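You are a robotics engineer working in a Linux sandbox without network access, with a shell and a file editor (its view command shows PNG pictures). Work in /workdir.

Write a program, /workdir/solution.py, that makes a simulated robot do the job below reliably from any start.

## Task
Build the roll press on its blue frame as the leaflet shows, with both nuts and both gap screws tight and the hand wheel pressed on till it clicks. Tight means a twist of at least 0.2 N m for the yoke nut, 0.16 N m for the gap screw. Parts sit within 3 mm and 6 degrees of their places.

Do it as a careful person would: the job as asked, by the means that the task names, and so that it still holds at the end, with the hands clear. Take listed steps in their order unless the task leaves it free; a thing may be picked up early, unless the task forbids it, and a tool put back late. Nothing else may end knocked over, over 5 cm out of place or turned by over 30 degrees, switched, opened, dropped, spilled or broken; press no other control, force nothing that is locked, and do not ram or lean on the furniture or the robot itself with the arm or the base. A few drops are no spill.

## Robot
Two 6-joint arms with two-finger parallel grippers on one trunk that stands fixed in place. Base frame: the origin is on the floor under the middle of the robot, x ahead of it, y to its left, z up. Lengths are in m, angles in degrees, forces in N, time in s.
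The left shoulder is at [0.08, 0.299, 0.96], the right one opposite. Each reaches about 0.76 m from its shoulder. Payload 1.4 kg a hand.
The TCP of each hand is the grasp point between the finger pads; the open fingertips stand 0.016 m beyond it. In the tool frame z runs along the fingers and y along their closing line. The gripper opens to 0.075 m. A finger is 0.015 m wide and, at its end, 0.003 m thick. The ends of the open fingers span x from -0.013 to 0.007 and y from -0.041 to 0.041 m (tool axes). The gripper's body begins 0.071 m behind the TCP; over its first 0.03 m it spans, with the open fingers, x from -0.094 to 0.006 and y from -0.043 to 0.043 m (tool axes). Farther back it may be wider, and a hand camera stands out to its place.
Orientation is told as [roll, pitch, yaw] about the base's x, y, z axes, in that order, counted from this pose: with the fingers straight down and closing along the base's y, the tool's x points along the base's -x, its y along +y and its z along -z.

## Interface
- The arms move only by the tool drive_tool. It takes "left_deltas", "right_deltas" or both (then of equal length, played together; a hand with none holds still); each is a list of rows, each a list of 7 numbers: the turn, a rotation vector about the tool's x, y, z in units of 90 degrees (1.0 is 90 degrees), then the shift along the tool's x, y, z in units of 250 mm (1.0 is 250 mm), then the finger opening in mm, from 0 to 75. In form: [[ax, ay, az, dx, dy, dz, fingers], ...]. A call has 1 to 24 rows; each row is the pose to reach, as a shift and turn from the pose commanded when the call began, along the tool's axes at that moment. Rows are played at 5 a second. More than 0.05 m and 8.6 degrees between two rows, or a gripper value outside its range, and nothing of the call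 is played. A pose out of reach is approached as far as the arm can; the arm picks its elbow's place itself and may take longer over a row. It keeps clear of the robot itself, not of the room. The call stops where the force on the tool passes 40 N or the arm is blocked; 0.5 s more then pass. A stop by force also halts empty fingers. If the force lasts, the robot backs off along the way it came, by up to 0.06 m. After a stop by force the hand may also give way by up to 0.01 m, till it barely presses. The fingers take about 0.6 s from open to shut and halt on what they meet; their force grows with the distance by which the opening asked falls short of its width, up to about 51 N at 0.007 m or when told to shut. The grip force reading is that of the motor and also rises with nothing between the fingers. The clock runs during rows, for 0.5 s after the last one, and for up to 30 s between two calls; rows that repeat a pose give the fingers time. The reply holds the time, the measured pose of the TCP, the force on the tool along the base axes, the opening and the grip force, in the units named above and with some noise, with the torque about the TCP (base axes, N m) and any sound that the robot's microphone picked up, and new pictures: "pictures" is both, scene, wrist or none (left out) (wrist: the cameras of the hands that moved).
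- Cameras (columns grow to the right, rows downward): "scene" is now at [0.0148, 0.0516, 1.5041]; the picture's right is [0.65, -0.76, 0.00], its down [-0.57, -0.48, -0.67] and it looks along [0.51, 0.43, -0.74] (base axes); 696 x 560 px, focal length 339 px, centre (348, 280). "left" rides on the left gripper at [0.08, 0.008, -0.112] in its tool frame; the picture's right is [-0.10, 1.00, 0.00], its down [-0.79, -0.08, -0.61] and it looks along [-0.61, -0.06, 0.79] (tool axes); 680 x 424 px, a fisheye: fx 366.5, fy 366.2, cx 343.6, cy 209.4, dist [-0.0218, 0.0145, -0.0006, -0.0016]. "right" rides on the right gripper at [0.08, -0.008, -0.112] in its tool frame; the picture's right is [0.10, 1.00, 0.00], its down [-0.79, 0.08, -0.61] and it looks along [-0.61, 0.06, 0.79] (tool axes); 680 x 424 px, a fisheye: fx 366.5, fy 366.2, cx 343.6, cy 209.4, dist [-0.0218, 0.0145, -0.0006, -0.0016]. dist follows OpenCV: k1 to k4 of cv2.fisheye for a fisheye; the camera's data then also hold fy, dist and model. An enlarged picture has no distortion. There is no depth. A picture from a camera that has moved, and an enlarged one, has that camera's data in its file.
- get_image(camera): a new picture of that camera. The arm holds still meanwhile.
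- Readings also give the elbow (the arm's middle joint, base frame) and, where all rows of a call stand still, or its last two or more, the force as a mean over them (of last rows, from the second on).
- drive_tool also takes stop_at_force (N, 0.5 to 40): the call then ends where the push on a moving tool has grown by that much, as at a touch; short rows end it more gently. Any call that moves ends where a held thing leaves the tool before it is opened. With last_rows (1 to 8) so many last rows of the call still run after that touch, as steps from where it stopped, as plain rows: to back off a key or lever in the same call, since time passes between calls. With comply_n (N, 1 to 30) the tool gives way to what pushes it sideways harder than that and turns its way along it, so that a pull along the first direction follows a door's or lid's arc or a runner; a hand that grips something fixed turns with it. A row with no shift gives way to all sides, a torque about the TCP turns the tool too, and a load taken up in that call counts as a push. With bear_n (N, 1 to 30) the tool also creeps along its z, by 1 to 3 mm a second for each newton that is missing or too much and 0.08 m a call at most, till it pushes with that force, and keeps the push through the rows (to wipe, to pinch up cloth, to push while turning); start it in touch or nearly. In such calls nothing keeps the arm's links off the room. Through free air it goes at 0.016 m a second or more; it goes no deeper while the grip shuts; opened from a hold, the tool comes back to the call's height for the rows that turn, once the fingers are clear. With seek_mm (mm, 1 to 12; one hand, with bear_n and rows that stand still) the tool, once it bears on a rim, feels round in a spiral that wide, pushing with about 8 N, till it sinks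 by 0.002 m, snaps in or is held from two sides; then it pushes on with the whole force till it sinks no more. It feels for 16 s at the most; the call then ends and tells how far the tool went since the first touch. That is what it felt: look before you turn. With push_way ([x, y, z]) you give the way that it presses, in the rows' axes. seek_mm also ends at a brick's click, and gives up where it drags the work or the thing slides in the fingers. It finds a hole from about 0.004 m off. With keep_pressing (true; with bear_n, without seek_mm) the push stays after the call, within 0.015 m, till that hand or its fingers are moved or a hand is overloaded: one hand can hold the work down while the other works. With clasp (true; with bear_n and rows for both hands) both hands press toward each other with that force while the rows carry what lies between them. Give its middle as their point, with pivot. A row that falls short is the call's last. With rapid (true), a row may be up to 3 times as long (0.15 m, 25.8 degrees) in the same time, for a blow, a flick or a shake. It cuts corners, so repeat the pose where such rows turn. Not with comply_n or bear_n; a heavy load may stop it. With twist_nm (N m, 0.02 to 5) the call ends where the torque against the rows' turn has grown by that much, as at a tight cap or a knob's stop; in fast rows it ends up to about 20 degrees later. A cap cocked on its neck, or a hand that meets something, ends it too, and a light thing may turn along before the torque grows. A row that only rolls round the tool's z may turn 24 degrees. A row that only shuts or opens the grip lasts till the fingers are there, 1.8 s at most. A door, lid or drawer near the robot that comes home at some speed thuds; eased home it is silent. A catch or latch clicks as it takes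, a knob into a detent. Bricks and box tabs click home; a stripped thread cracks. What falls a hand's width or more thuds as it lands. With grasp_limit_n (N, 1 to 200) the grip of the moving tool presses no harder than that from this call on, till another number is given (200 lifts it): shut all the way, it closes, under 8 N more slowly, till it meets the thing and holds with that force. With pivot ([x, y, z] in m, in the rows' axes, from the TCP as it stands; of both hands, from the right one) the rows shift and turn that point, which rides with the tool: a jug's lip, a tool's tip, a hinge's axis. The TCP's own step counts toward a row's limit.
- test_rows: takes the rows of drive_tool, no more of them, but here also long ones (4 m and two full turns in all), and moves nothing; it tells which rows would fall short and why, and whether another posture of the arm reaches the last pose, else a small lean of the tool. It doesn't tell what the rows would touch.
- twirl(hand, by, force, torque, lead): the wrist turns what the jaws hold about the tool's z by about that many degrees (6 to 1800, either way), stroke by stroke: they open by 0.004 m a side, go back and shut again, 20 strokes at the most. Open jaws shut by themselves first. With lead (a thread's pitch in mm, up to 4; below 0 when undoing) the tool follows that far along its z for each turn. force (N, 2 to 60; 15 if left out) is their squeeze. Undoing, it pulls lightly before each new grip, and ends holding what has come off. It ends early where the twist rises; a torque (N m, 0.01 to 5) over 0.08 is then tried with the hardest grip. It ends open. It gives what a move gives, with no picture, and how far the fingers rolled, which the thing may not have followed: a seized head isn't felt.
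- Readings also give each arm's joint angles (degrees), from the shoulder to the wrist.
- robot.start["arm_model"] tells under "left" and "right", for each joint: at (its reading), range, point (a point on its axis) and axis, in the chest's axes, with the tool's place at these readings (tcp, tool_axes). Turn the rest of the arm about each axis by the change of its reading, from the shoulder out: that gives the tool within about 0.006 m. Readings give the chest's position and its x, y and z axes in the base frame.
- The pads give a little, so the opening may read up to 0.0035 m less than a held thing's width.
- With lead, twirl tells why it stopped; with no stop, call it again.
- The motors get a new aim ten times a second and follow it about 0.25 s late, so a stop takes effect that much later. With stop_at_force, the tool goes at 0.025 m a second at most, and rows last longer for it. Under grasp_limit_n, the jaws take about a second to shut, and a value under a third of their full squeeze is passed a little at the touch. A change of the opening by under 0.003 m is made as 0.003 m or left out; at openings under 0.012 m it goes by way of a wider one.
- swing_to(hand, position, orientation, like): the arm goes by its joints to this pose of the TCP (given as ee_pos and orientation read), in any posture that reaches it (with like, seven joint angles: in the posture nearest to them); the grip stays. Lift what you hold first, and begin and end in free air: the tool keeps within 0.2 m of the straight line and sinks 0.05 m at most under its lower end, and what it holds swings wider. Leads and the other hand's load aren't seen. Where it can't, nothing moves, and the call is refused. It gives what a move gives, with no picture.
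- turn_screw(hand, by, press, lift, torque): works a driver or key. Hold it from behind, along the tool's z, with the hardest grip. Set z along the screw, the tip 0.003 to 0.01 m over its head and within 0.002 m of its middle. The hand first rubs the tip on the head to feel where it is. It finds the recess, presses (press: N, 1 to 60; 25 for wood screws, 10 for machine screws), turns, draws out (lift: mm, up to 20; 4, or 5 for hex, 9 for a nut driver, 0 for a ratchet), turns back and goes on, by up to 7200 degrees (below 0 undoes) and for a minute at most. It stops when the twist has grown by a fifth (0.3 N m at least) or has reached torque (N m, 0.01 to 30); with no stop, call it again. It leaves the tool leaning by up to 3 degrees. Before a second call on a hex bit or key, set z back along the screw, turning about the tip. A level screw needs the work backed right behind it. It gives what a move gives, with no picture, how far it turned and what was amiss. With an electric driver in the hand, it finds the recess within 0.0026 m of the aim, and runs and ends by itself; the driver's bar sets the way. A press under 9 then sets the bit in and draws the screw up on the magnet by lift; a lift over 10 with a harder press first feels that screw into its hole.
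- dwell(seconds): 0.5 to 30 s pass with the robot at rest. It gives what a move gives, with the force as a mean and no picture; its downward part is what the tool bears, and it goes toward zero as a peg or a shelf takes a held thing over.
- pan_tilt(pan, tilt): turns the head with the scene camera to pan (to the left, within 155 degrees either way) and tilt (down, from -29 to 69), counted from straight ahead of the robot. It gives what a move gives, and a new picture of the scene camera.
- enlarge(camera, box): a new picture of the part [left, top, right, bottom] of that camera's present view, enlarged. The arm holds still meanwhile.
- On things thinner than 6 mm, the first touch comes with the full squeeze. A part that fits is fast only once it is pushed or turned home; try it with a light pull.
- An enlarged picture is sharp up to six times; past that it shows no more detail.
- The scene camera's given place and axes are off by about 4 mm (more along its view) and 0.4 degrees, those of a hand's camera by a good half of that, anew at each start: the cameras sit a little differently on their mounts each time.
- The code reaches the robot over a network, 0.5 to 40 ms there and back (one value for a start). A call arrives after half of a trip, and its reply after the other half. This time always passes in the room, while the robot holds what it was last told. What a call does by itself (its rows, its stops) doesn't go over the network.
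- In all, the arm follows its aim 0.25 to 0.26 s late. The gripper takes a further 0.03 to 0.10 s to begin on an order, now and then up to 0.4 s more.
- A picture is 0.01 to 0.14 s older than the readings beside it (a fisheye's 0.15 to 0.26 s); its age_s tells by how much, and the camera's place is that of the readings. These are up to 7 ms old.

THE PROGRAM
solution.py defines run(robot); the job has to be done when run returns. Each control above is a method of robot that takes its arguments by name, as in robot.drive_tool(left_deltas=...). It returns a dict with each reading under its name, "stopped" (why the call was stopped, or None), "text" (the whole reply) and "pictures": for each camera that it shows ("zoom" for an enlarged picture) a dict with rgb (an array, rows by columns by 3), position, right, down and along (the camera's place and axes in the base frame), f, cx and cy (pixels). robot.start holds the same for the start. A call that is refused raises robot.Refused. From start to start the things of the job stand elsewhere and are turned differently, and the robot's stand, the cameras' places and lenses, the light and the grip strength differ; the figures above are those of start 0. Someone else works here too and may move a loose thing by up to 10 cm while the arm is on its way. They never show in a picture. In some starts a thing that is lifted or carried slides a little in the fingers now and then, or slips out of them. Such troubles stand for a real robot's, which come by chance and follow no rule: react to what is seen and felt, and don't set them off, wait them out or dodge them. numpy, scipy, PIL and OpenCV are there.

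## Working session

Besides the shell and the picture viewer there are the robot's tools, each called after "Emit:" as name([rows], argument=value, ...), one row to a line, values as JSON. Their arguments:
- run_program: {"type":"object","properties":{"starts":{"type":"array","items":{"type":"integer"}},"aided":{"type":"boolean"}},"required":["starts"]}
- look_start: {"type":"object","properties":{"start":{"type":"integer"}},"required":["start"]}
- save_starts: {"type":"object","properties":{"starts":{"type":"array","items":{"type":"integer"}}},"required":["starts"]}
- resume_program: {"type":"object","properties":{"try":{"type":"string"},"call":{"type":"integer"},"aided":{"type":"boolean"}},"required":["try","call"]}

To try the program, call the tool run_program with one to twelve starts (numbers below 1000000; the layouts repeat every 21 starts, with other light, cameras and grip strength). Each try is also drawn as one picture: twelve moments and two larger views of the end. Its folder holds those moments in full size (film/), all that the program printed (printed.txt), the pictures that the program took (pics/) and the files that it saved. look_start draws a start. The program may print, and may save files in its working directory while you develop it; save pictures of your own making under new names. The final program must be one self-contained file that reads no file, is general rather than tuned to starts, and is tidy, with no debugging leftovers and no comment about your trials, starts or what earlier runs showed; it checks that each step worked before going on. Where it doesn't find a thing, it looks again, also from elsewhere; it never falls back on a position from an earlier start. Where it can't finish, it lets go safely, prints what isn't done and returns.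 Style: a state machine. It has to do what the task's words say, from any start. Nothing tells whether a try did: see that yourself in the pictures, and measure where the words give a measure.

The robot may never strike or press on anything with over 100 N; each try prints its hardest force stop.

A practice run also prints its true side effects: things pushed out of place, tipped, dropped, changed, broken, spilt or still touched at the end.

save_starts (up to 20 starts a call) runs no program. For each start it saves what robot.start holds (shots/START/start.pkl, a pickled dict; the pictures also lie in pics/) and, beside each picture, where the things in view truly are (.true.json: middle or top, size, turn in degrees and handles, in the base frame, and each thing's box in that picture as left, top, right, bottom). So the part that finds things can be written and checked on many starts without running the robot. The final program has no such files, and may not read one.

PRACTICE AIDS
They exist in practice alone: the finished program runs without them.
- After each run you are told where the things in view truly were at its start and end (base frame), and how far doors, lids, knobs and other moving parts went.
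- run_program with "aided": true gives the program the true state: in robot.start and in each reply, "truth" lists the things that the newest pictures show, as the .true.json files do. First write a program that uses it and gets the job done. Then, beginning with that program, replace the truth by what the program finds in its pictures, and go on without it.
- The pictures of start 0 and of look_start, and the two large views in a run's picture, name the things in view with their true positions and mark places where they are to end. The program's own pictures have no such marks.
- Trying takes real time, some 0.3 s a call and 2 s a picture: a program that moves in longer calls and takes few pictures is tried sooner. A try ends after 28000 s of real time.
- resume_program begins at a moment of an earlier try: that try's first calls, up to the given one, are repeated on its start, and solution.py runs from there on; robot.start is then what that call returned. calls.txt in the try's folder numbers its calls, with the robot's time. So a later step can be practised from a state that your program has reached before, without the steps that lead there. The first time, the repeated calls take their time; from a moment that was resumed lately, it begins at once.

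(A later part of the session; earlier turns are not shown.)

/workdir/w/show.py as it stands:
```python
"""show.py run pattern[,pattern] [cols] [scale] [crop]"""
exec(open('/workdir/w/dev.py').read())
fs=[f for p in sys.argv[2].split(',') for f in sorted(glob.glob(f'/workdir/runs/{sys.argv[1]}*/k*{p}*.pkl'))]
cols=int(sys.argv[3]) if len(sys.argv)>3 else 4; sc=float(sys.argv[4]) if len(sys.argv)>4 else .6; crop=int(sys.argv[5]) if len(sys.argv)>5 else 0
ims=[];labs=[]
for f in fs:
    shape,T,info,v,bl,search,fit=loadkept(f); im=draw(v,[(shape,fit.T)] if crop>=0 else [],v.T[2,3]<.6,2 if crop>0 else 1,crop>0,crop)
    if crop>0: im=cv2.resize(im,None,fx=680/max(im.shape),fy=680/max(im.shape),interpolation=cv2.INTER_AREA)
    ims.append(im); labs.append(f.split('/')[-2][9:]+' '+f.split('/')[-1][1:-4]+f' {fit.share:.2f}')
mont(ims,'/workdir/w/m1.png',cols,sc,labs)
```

```bash
cd /workdir && grep -v found runs/016_start6/notes.txt | sed -n '7,200p' | cut -c1-150; grep -v found runs/016_start9/notes.txt | tail -32 | cut -c1-150;  python3 w/show.py 016_start6 'half,double,roll' 5 0.5
```

```text
[15 4s] == calibrate left lower half
[18 33s]   locate 0.75 [ 18.96 -29.58  39.73  -5.47  -5.22   1.66] chi 9.2
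[20 36s]   locate 0.74 [-1.15 -5.44 -1.24 -0.51 -0.58 -0.09] chi 6.7
[22 40s]   locate 0.76 [ 5.58 -1.61  3.11 -0.35 -1.5  -0.2 ] chi 17.3
[24 44s]   locate 0.79 [-9.56  4.79  5.03 -0.05 -0.24  0.41] chi 17.6
[29 59s]   locate 0.78 [-0.74 -7.72  2.26  0.86  0.8  -0.97] chi 0.6
[31 62s]   locate 0.85 [-4.63  7.1  -0.53 -0.04  0.22  0.5 ] chi 22.7
[33 66s]   locate 0.77 [ 1.41  6.08  0.    0.65 -0.11 -0.09] chi 12.4
[35 70s]   locate 0.77 [ 3.06  3.79  0.97 -0.14 -0.08  0.17] chi 6.2
[35 70s] == choose left lower half
[35 70s] plan left lower half left 2.0 [-0.01  0.    0.02] [ 0.5   0.   -0.87] 0.033
[35 70s] == pick left lower half
[40 85s]   locate 0.62 [-1.19 -0.71 -2.62  0.07  0.2   0.12] chi 6.2
[40 85s] part lower half 0.62 [-1.17 -0.4  -0.39  0.06  0.15  0.12]
[42 87s]   locate 0.62 [-1.83  0.04 -1.47  0.02  0.2  -0.22] chi 5.1
[42 87s] part lower half 0.62 [-1.77  0.34 -0.37  0.01  0.17 -0.22]
[44 90s]   settled 2 0.73 [-0.67  0.79  0.25  0.21 -0.24 -0.07]
[45 91s] width 24.6 25.2
[46 93s] == carry left lower half
[48 96s]   locate 0.77 [-2.22  1.18 -1.02  0.21 -0.07 -0.1 ] chi 5.4
[49 96s] held 0.68 [ 0.75 -0.61 -0.3  -0.   -0.05 -0.41]
[52 101s]   settled 2 1.11 [ 0.8  -0.36  2.83 -0.15 -0.87  0.12]
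[52 101s] == insert left lower half
[54 102s]   locate 0.74 [ 0.67  0.84 -0.63  0.03 -0.09  0.14] chi 6.4
[59 108s]   settled 5 0.73 [-0.09 -0.2   0.42  0.16  0.33 -0.46]
[60 109s] dive 1.641 [ 0.    0.04  0.21 -0.11  0.01 -0.01] [-1.3   1.19 -2.41] [  0.23  66.2  106.64]
[61 111s] dive -2.394 [ 0.    0.51  0.13 -0.09 -0.03 -0.04] [-1.1 -0.  -0.6] [ -0.41  66.37 102.61]
[62 112s] dive -4.708 [ 0.    0.73  0.2  -0.15  0.01 -0.06] [-1.6  -0.01 -0.6 ] [ -0.84  66.73 100.29]
[62 112s] == lower left lower half
[63 114s] lowered 30.537 32.5 [ 0.4  0.3 -1.6]
[64 114s]   locate 0.36 [-0.05  0.41  0.05  0.04 -0.02  0.06] chi 0.7
[64 114s] inslot [-1.67  0.21 30.45  0.16  0.33 -0.18]
[64 114s] == release left lower half
[67 119s]   locate 0.78 [-0.73  0.76 -1.78  0.13  0.05  0.01] chi 8.1
[67 119s] check left lower half 0.54 [-0.09 -0.08 -0.62  0.46 -0.16  0.33]
[67 119s] == choose right lower half
[67 119s] plan right lower half right 1.8 [-0.01  0.    0.02] [ 0.57  0.   -0.82] 0.02
[67 119s] == pick right lower half
[72 135s]   locate 0.77 [ 3.4   0.68 -1.27 -0.05  0.08 -0.48] chi 2.4
[72 135s] part lower half 0.77 [ 2.77  0.5  -0.21 -0.01  0.06 -0.47]
[75 139s]   locate 0.54 [-2.96  2.75  0.22  0.05  0.21  0.34] chi 1.9
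[75 139s] part lower half 0.54 [-2.44  2.47  0.08  0.03  0.17  0.33]
[76 140s]   settled 1 0.83 [-0.45  0.83  0.79  0.05  0.06  0.23]
[77 141s] width 24.6 25.2
[78 143s] STOPPED drive_tool stopped in row 6 (right hand): the held thing left the tool; the commanded pose is now the measured one
[78 143s] == carry right lower half
[81 148s]   locate 0.74 [-3.15  2.51 -1.14 -0.1   0.05  0.34] chi 16.1
[82 148s] held 0.01 [ 0.09 -1.01 -0.09 -0.01  0.01  0.01]
[83 150s]   settled 1 0.81 [-0.94  0.18  0.43  0.04  0.02  0.16]
[83 150s] == insert right lower half
[89 156s]   settled 4 0.41 [-0.12 -0.13 -0.38 -0.24  0.24  0.12]
[90 157s] dive -4.428 [0.   0.84 0.01 0.03 0.04 0.01] [ 0.3  0.4 -0.5] [ -0.88 -66.53 100.57]
[90 157s] == lower right lower half
[91 161s] lowered 49.571 20.0 [3.67 3.63 8.8 ]
[92 161s] inslot [14.66  5.49 49.57  1.16 -3.58  0.01]
[92 161s] == release right lower half
[95 164s] check right lower half 0.0 [-0.    0.01 -0.   -0.01  0.    0.01]
[95 164s] == choose lower roll
[95 164s] plan lower roll left 0.6 [-0.    0.01  0.  ] [ 0.32 -0.34 -0.88] 0.0
[95 164s] == pick lower roll
[100 181s]   locate 0.57 [-7.35  5.39  0.02  0.1   0.02 -0.18] chi 7.5
[100 181s] part lower roll 0.57 [-6.08  4.35  0.03  0.08  0.   -0.18]
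[103 185s]   locate 0.36 [-1.13  0.51 -1.27 -0.22 -0.02 -0.08] chi 3.0
[103 185s] part lower roll 0.36 [-1.01  0.35 -0.46 -0.18 -0.01 -0.09]
[104 186s]   settled 1 0.83 [ 1.1  -0.06 -0.03 -0.69  0.22  0.2 ]
[105 187s] width 33.6 32.8
[106 190s] == carry lower roll
[108 194s]   locate 0.69 [ 1.73  0.93  2.41  0.02 -0.21  0.4 ] chi 11.0
[109 194s] held 0.49 [-0.56 -0.56 -1.19  0.13  0.    0.03]
[112 199s]   settled 2 13.45 [11.62 -3.53 34.05 -2.88 -3.95  0.12]
[112 199s] == insert lower roll
[125 214s]   settled 9 15.4 [ 7.23 -4.19  5.61 -2.06 -1.22 -0.46]
[126 215s] dive -3.129 [ 0.06  0.08  0.11 -0.18  0.42 -0.12] [ 2.41 -1.8  -3.69] [-6.01  4.37 52.67]
[126 215s] == lower lower roll
[127 216s] lowered -0.817 0.0 [ 0.29 -0.09  2.6 ]
[128 216s] inslot [-3.39  3.71 -0.82  1.76  0.   -0.17]
[128 216s] == release lower roll
[131 221s] check lower roll 0.3 [-1.43  0.01 -3.63  0.11  0.    0.33]
[131 221s] == choose left double
[131 221s] plan left double left 0.6 [-0.    0.    0.04] [ 0.5   0.   -0.87] 0.005
[131 221s] == pick left double
[133 226s]   locate 0.84 [-3.28 -2.76 -1.43  0.05 -0.12  0.48] chi 3.8
[133 226s] part double 0.84 [-2.61 -2.48 -0.19  0.05 -0.11  0.48]
[136 230s]   locate 0.69 [-2.25 -0.24  0.15 -0.04 -0.11  0.02] chi 0.7
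[136 230s] part double 0.69 [-1.97 -0.25  0.05 -0.03 -0.09  0.02]
[138 232s]   settled 2 0.95 [-0.27 -0.27  1.34 -0.15 -0.37 -0.06]
[139 233s] width 24.8 25.2
[140 235s] == carry left double
[142 240s]   locate 0.77 [-1.1  -1.99 -0.22  0.16 -0.1  -0.19] chi 9.5
[143 240s] held 0.73 [-0.38 -1.05 -0.23 -0.12  0.01 -0.02]
[144 242s]   settled 1 0.68 [ 0.66  0.09 -0.91  0.5   0.4   0.07]
[144 242s] == insert left double
[157 256s]   settled 9 1.99 [-0.59 -0.07 -1.98 -1.69  0.94 -0.46]
[158 257s] dive -1.228 [ 0.03  0.08  1.1  -0.18  0.12  0.04] [ 0.4 -0.5  0.1] [ -2.76  67.76 103.77]
[159 258s] dive -0.898 [ 0.08  0.21  0.79 -0.03  0.24  0.01] [ 1.6  -0.59  2.  ] [ -2.36  67.51 104.1 ]
[160 259s] dive -1.062 [ 0.15  0.23  0.83 -0.09  0.45  0.03] [ 1.59 -1.09  3.31] [ -2.26  67.55 103.94]
[171 272s]   settled 9 7.14 [ 3.28 -1.96  3.78 -2.12  0.24 -0.23]
[172 273s] dive -0.841 [ 0.    0.18 -0.21  0.05  0.07 -0.04] [ 0.7 -0.4  0.3] [ -1.3   67.71 104.16]
[173 274s] dive -0.958 [ 0.09  0.03  0.15 -0.24  0.3  -0.01] [ 1.7  -0.99  1.11] [ -1.38  67.62 104.04]
[174 276s] dive -1.099 [ 0.1   0.29 -0.31  0.06  0.38 -0.04] [ 0.69 -0.49  2.9 ] [ -1.05  67.68 103.9 ]
[185 289s]   settled 9 2.27 [ 1.   -0.54  1.06 -0.98  0.29 -0.52]
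[186 290s] dive -1.902 [ 0.03  0.44  0.07 -0.1   0.18 -0.01] [-0.4 -0.7  0.5] [ -1.75  66.88 103.1 ]
[187 291s] dive -1.808 [ 0.06  0.58 -0.2   0.02  0.23  0.01] [ 1.7  -1.09  1.81] [ -1.45  66.54 103.19]
[188 292s] dive -1.805 [ 0.09  0.55 -0.14 -0.01  0.28  0.02] [ 0.9  -0.49  1.6 ] [ -1.54  66.48 103.19]
[199 305s]   settled 9 7.18 [ 3.49 -1.63  3.46 -1.39 -0.3  -0.31]
[200 306s] dive -1.98 [ 0.01  0.21  0.03 -0.07  0.12  0.02] [-0.4  0.2 -1.2] [ -1.14  67.74 103.02]
[201 307s] dive -2.044 [ 0.01  0.45 -0.43  0.29  0.15 -0.04] [-0.4 -0.2 -0.7] [ -1.09  67.86 102.96]
[202 308s] dive -2.212 [ 0.04  0.52 -0.53  0.38  0.2  -0.02] [-2.4   0.79  0.19] [ -1.17  67.71 102.79]
[213 321s]   settled 9 2.73 [ 0.74 -0.83  4.01 -1.83  0.1  -0.41]
[214 322s] dive -2.021 [ 0.04 -0.01  0.36 -0.28  0.13 -0.02] [0.7 0.7 0.2] [ -2.19  66.74 102.98]
[215 323s] dive -2.169 [ 0.07 -0.11  0.58 -0.37  0.22 -0.04] [-2.7   0.59 -1.11] [ -2.58  66.97 102.83]
[216 324s] dive -1.977 [ 0.14  0.04  0.28 -0.26  0.4  -0.02] [ 0.8 -0.3  0.2] [ -2.09  66.67 103.02]
[42 88s]   locate 0.63 [-0.33 -0.33  0.13  0.04  0.22 -0.  ] chi 0.4
[42 88s] part lower half 0.63 [-0.23 -0.27  0.04  0.04  0.17 -0.  ]
[44 90s]   settled 2 0.59 [ 0.44 -0.15  0.71  0.1  -0.32  0.06]
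[45 91s] width 24.6 25.2
[46 94s] == carry left lower half
[48 97s]   locate 0.88 [-0.16  2.14 -0.18  0.18 -0.01  0.05] chi 2.3
[49 97s] held 0.66 [-0.18  0.35  0.01  0.08  0.13 -0.1 ]
[50 99s]   settled 1 0.98 [0.02 1.09 0.8  0.27 0.44 0.31]
[50 99s] == insert left lower half
[52 101s]   locate 0.88 [-0.64  0.04 -0.24  0.01 -0.01 -0.03] chi 1.8
[62 113s]   settled 9 4.25 [ 2.27 -0.89  3.21 -0.16 -0.43  0.21]
[63 114s] dive -0.535 [ 0.    0.05  0.06 -0.02 -0.02 -0.03] [ 1.3  -1.6   0.29] [ -1.87  66.66 104.47]
[64 115s] dive -0.503 [ 0.    0.04  0.07 -0.05 -0.02 -0.02] [ 1.91 -0.91  4.49] [ -1.81  66.61 104.5 ]
[65 116s] dive -0.946 [ 0.    0.05  0.15 -0.12 -0.09 -0.06] [-2.2   1.3  -0.69] [ -1.96  66.47 104.05]
[76 129s]   settled 9 2.09 [-0.19 -0.13 -3.27 -0.12 -0.   -0.13]
[77 130s] dive -1.003 [ 0.    0.43  0.63 -0.02  0.01 -0.02] [-0.7  0.9  0.8] [ -1.49  67.43 104.  ]
[78 132s] dive -0.907 [ 0.    0.41  0.64  0.    0.   -0.05] [ 0.6  -1.11  2.1 ] [ -1.62  67.47 104.09]
[79 133s] dive -1.008 [ 0.    0.41  0.65  0.01 -0.04  0.  ] [-1.4  0.2  0.6] [ -1.74  67.31 103.99]
[90 145s]   settled 9 2.07 [ 0.83  0.01  3.66 -0.11 -0.39 -0.02]
[91 146s] dive -0.479 [ 0.    0.03  0.    0.02  0.1  -0.  ] [ 0.7  -0.81  1.6 ] [ -1.11  66.04 104.52]
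[92 148s] dive -0.666 [ 0.    0.06 -0.    0.    0.1  -0.  ] [ 1.6  -1.    0.99] [ -1.04  66.02 104.33]
[93 149s] dive -0.88 [ 0.    0.04  0.09 -0.09  0.04 -0.01] [-1.8   1.8   0.51] [ -1.1   65.86 104.12]
[104 162s]   settled 9 0.94 [-0.09  0.11  0.99 -0.31 -0.12  0.27]
[105 163s] dive -6.681 [ 0.    0.83  0.24 -0.19 -0.11 -0.05] [-1.1  0.1 -1.7] [ 0.65 66.13 98.32]
[105 163s] == lower left lower half
[106 166s] lowered 28.987 32.5 [ 3.3  -1.29 -1.21]
[107 166s]   locate 0.88 [-0.62 -0.01 -0.41 -0.01 -0.03  0.02] chi 0.9
[107 166s] inslot [ 1.11 -0.05 29.39 -0.02  0.11  0.02]
[107 166s] == release left lower half
[110 170s]   locate 0.83 [-0.01  0.22 -0.09  0.09 -0.   -0.06] chi 0.6
[110 170s] check left lower half 0.59 [ 0.06  0.08  0.4   0.16  0.16 -0.02]
[110 170s] == choose right lower halfTraceback (most recent call last):
  File "/workdir/w/show.py", line 7, in <module>
    shape,T,info,v,bl,search,fit=loadkept(f); im=draw(v,[(shape,fit.T)] if crop>=0 else [],v.T[2,3]<.6,2 if crop>0 else 1,crop>0,crop)
                                 ~~~~~~~~^^^
  File "<string>", line 16, in loadkept
IndexError: list index out of range
```

View /workdir/w/m1.png

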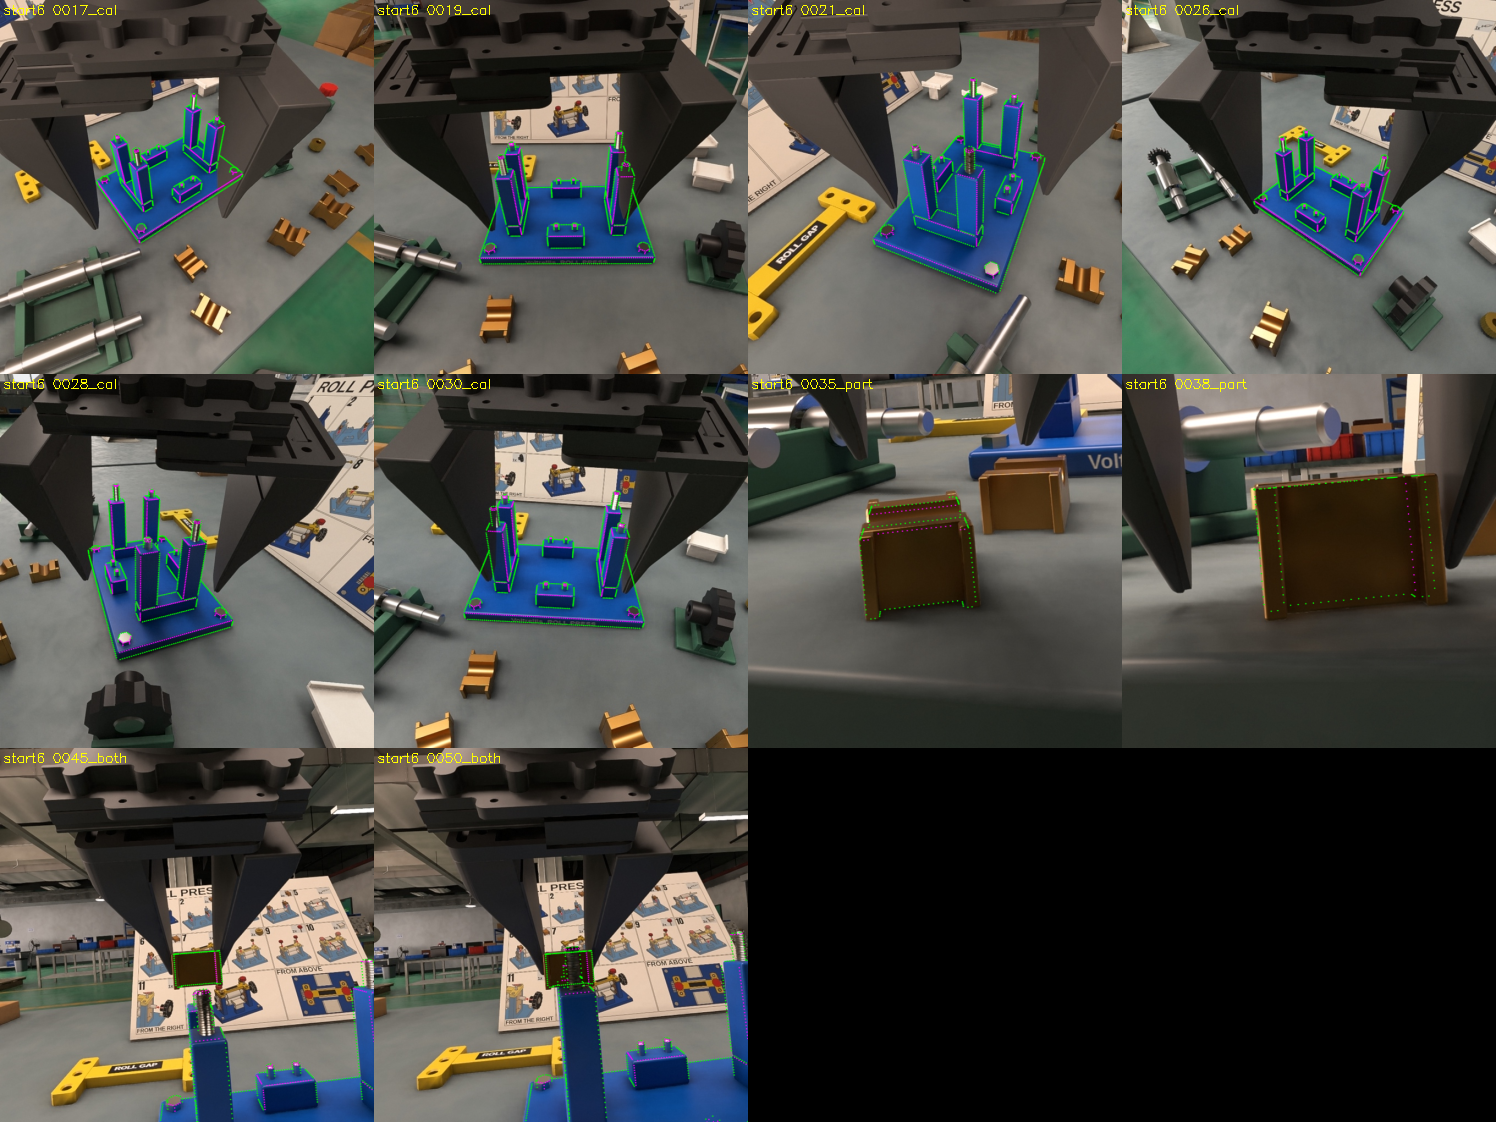

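```bash
cd /workdir && ls -la . src w | head -120 && wc -l src/*.py
```

```text
.:
total 124
drwxr-xr-x  8 agent agent  4096 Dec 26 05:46 .
drwxr-xr-x 22 root  root   4096 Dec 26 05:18 ..
drwxr-xr-x  2 agent agent  4096 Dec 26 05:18 pics
drwxr-xr-x 29 agent agent  4096 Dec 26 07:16 runs
drwxr-xr-x 31 agent agent  4096 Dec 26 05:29 shots
-rw-r--r--  1 agent agent 83181 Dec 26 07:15 solution.py
drwxr-xr-x  2 agent agent  4096 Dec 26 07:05 src
drwxr-xr-x  3 agent agent  4096 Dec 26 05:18 start0
drwxr-xr-x  2 agent agent  4096 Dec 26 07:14 w

src:
total 100
drwxr-xr-x 2 agent agent  4096 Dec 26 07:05 .
drwxr-xr-x 8 agent agent  4096 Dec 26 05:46 ..
-rw-r--r-- 1 agent agent  1614 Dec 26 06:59 a_geom.py
-rw-r--r-- 1 agent agent  9553 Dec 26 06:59 b_shape.py
-rw-r--r-- 1 agent agent  6891 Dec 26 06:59 c_models.py
-rw-r--r-- 1 agent agent 12177 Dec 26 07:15 d_vision.py
-rw-r--r-- 1 agent agent  3634 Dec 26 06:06 e_arm.py
-rw-r--r-- 1 agent agent 10739 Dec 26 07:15 f_arm.py
-rw-r--r-- 1 agent agent  9844 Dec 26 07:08 g_find.py
-rw-r--r-- 1 agent agent 11557 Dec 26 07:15 h_plan.py
-rw-r--r-- 1 agent agent 12926 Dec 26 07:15 j_job.py

w:
total 16544
drwxr-xr-x 2 agent agent    4096 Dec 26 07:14 .
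drwxr-xr-x 8 agent agent    4096 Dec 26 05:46 ..
-rw-r--r-- 1 agent agent    1846 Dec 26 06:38 ba.py
-rw-r--r-- 1 agent agent     884 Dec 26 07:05 build.py
-rw-r--r-- 1 agent agent    1656 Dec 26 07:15 dev.py
-rw-r--r-- 1 agent agent    4142 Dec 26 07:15 devlib.py
-rw-r--r-- 1 agent agent     474 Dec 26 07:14 fl.py
-rw-r--r-- 1 agent agent     786 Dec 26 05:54 frame_d.pkl
-rw-r--r-- 1 agent agent    3524 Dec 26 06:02 frames.pkl
-rw-r--r-- 1 agent agent     812 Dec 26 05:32 k0.py
-rw-r--r-- 1 agent agent    1720 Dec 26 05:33 kin.py
-rw-r--r-- 1 agent agent 3598353 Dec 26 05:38 leaf.png
-rw-r--r-- 1 agent agent 5748547 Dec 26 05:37 leaf_full.png
-rw-r--r-- 1 agent agent     839 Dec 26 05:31 lib0.py
-rw-r--r-- 1 agent agent 1845541 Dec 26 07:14 m1.png
-rw-r--r-- 1 agent agent 5102410 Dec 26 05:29 m2.png
-rw-r--r-- 1 agent agent     786 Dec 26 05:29 mont.py
-rw-r--r-- 1 agent agent     215 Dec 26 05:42 mr.py
-rw-r--r-- 1 agent agent    1181 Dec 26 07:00 o1.txt
-rw-r--r-- 1 agent agent    1180 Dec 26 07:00 o2.txt
-rw-r--r-- 1 agent agent   57101 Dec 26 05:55 obs9.pkl
-rw-r--r-- 1 agent agent    1704 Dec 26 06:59 p1.py
-rw-r--r-- 1 agent agent     775 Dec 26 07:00 p2.py
-rw-r--r-- 1 agent agent    1405 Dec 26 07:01 p3.py
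-rw-r--r-- 1 agent agent    4210 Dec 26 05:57 pm.py
-rw-r--r-- 1 agent agent  377919 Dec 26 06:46 prof
-rw-r--r-- 1 agent agent     770 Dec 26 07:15 show.py
-rw-r--r-- 1 agent agent     560 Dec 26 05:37 stitch.py
-rw-r--r-- 1 agent agent     653 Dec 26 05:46 t1.py
-rw-r--r-- 1 agent agent     787 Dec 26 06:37 t10.py
-rw-r--r-- 1 agent agent    1860 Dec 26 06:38 t11.py
-rw-r--r-- 1 agent agent     353 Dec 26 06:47 t12.py
-rw-r--r-- 1 agent agent     360 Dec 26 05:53 t2.py
-rw-r--r-- 1 agent agent     757 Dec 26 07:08 t20.py
-rw-r--r-- 1 agent agent     819 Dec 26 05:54 t3.py
-rw-r--r-- 1 agent agent     581 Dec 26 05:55 t4.py
-rw-r--r-- 1 agent agent    2252 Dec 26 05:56 t5.py
-rw-r--r-- 1 agent agent    2322 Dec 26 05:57 t6.py
-rw-r--r-- 1 agent agent     945 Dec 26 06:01 t7.py
-rw-r--r-- 1 agent agent     982 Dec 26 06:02 t8.py
-rw-r--r-- 1 agent agent    1528 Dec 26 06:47 t9.py
-rw-r--r-- 1 agent agent   35132 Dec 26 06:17 truth.pkl
-rw-r--r-- 1 agent agent    2118 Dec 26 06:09 x12.py
-rw-r--r-- 1 agent agent    2122 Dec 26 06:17 x13.py
-rw-r--r-- 1 agent agent    1660 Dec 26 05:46 xlib.py
   80 src/a_geom.py
  178 src/b_shape.py
  164 src/c_models.py
  245 src/d_vision.py
   82 src/e_arm.py
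  205 src/f_arm.py
  187 src/g_find.py
  239 src/h_plan.py
  289 src/j_job.py
 1669 total
```

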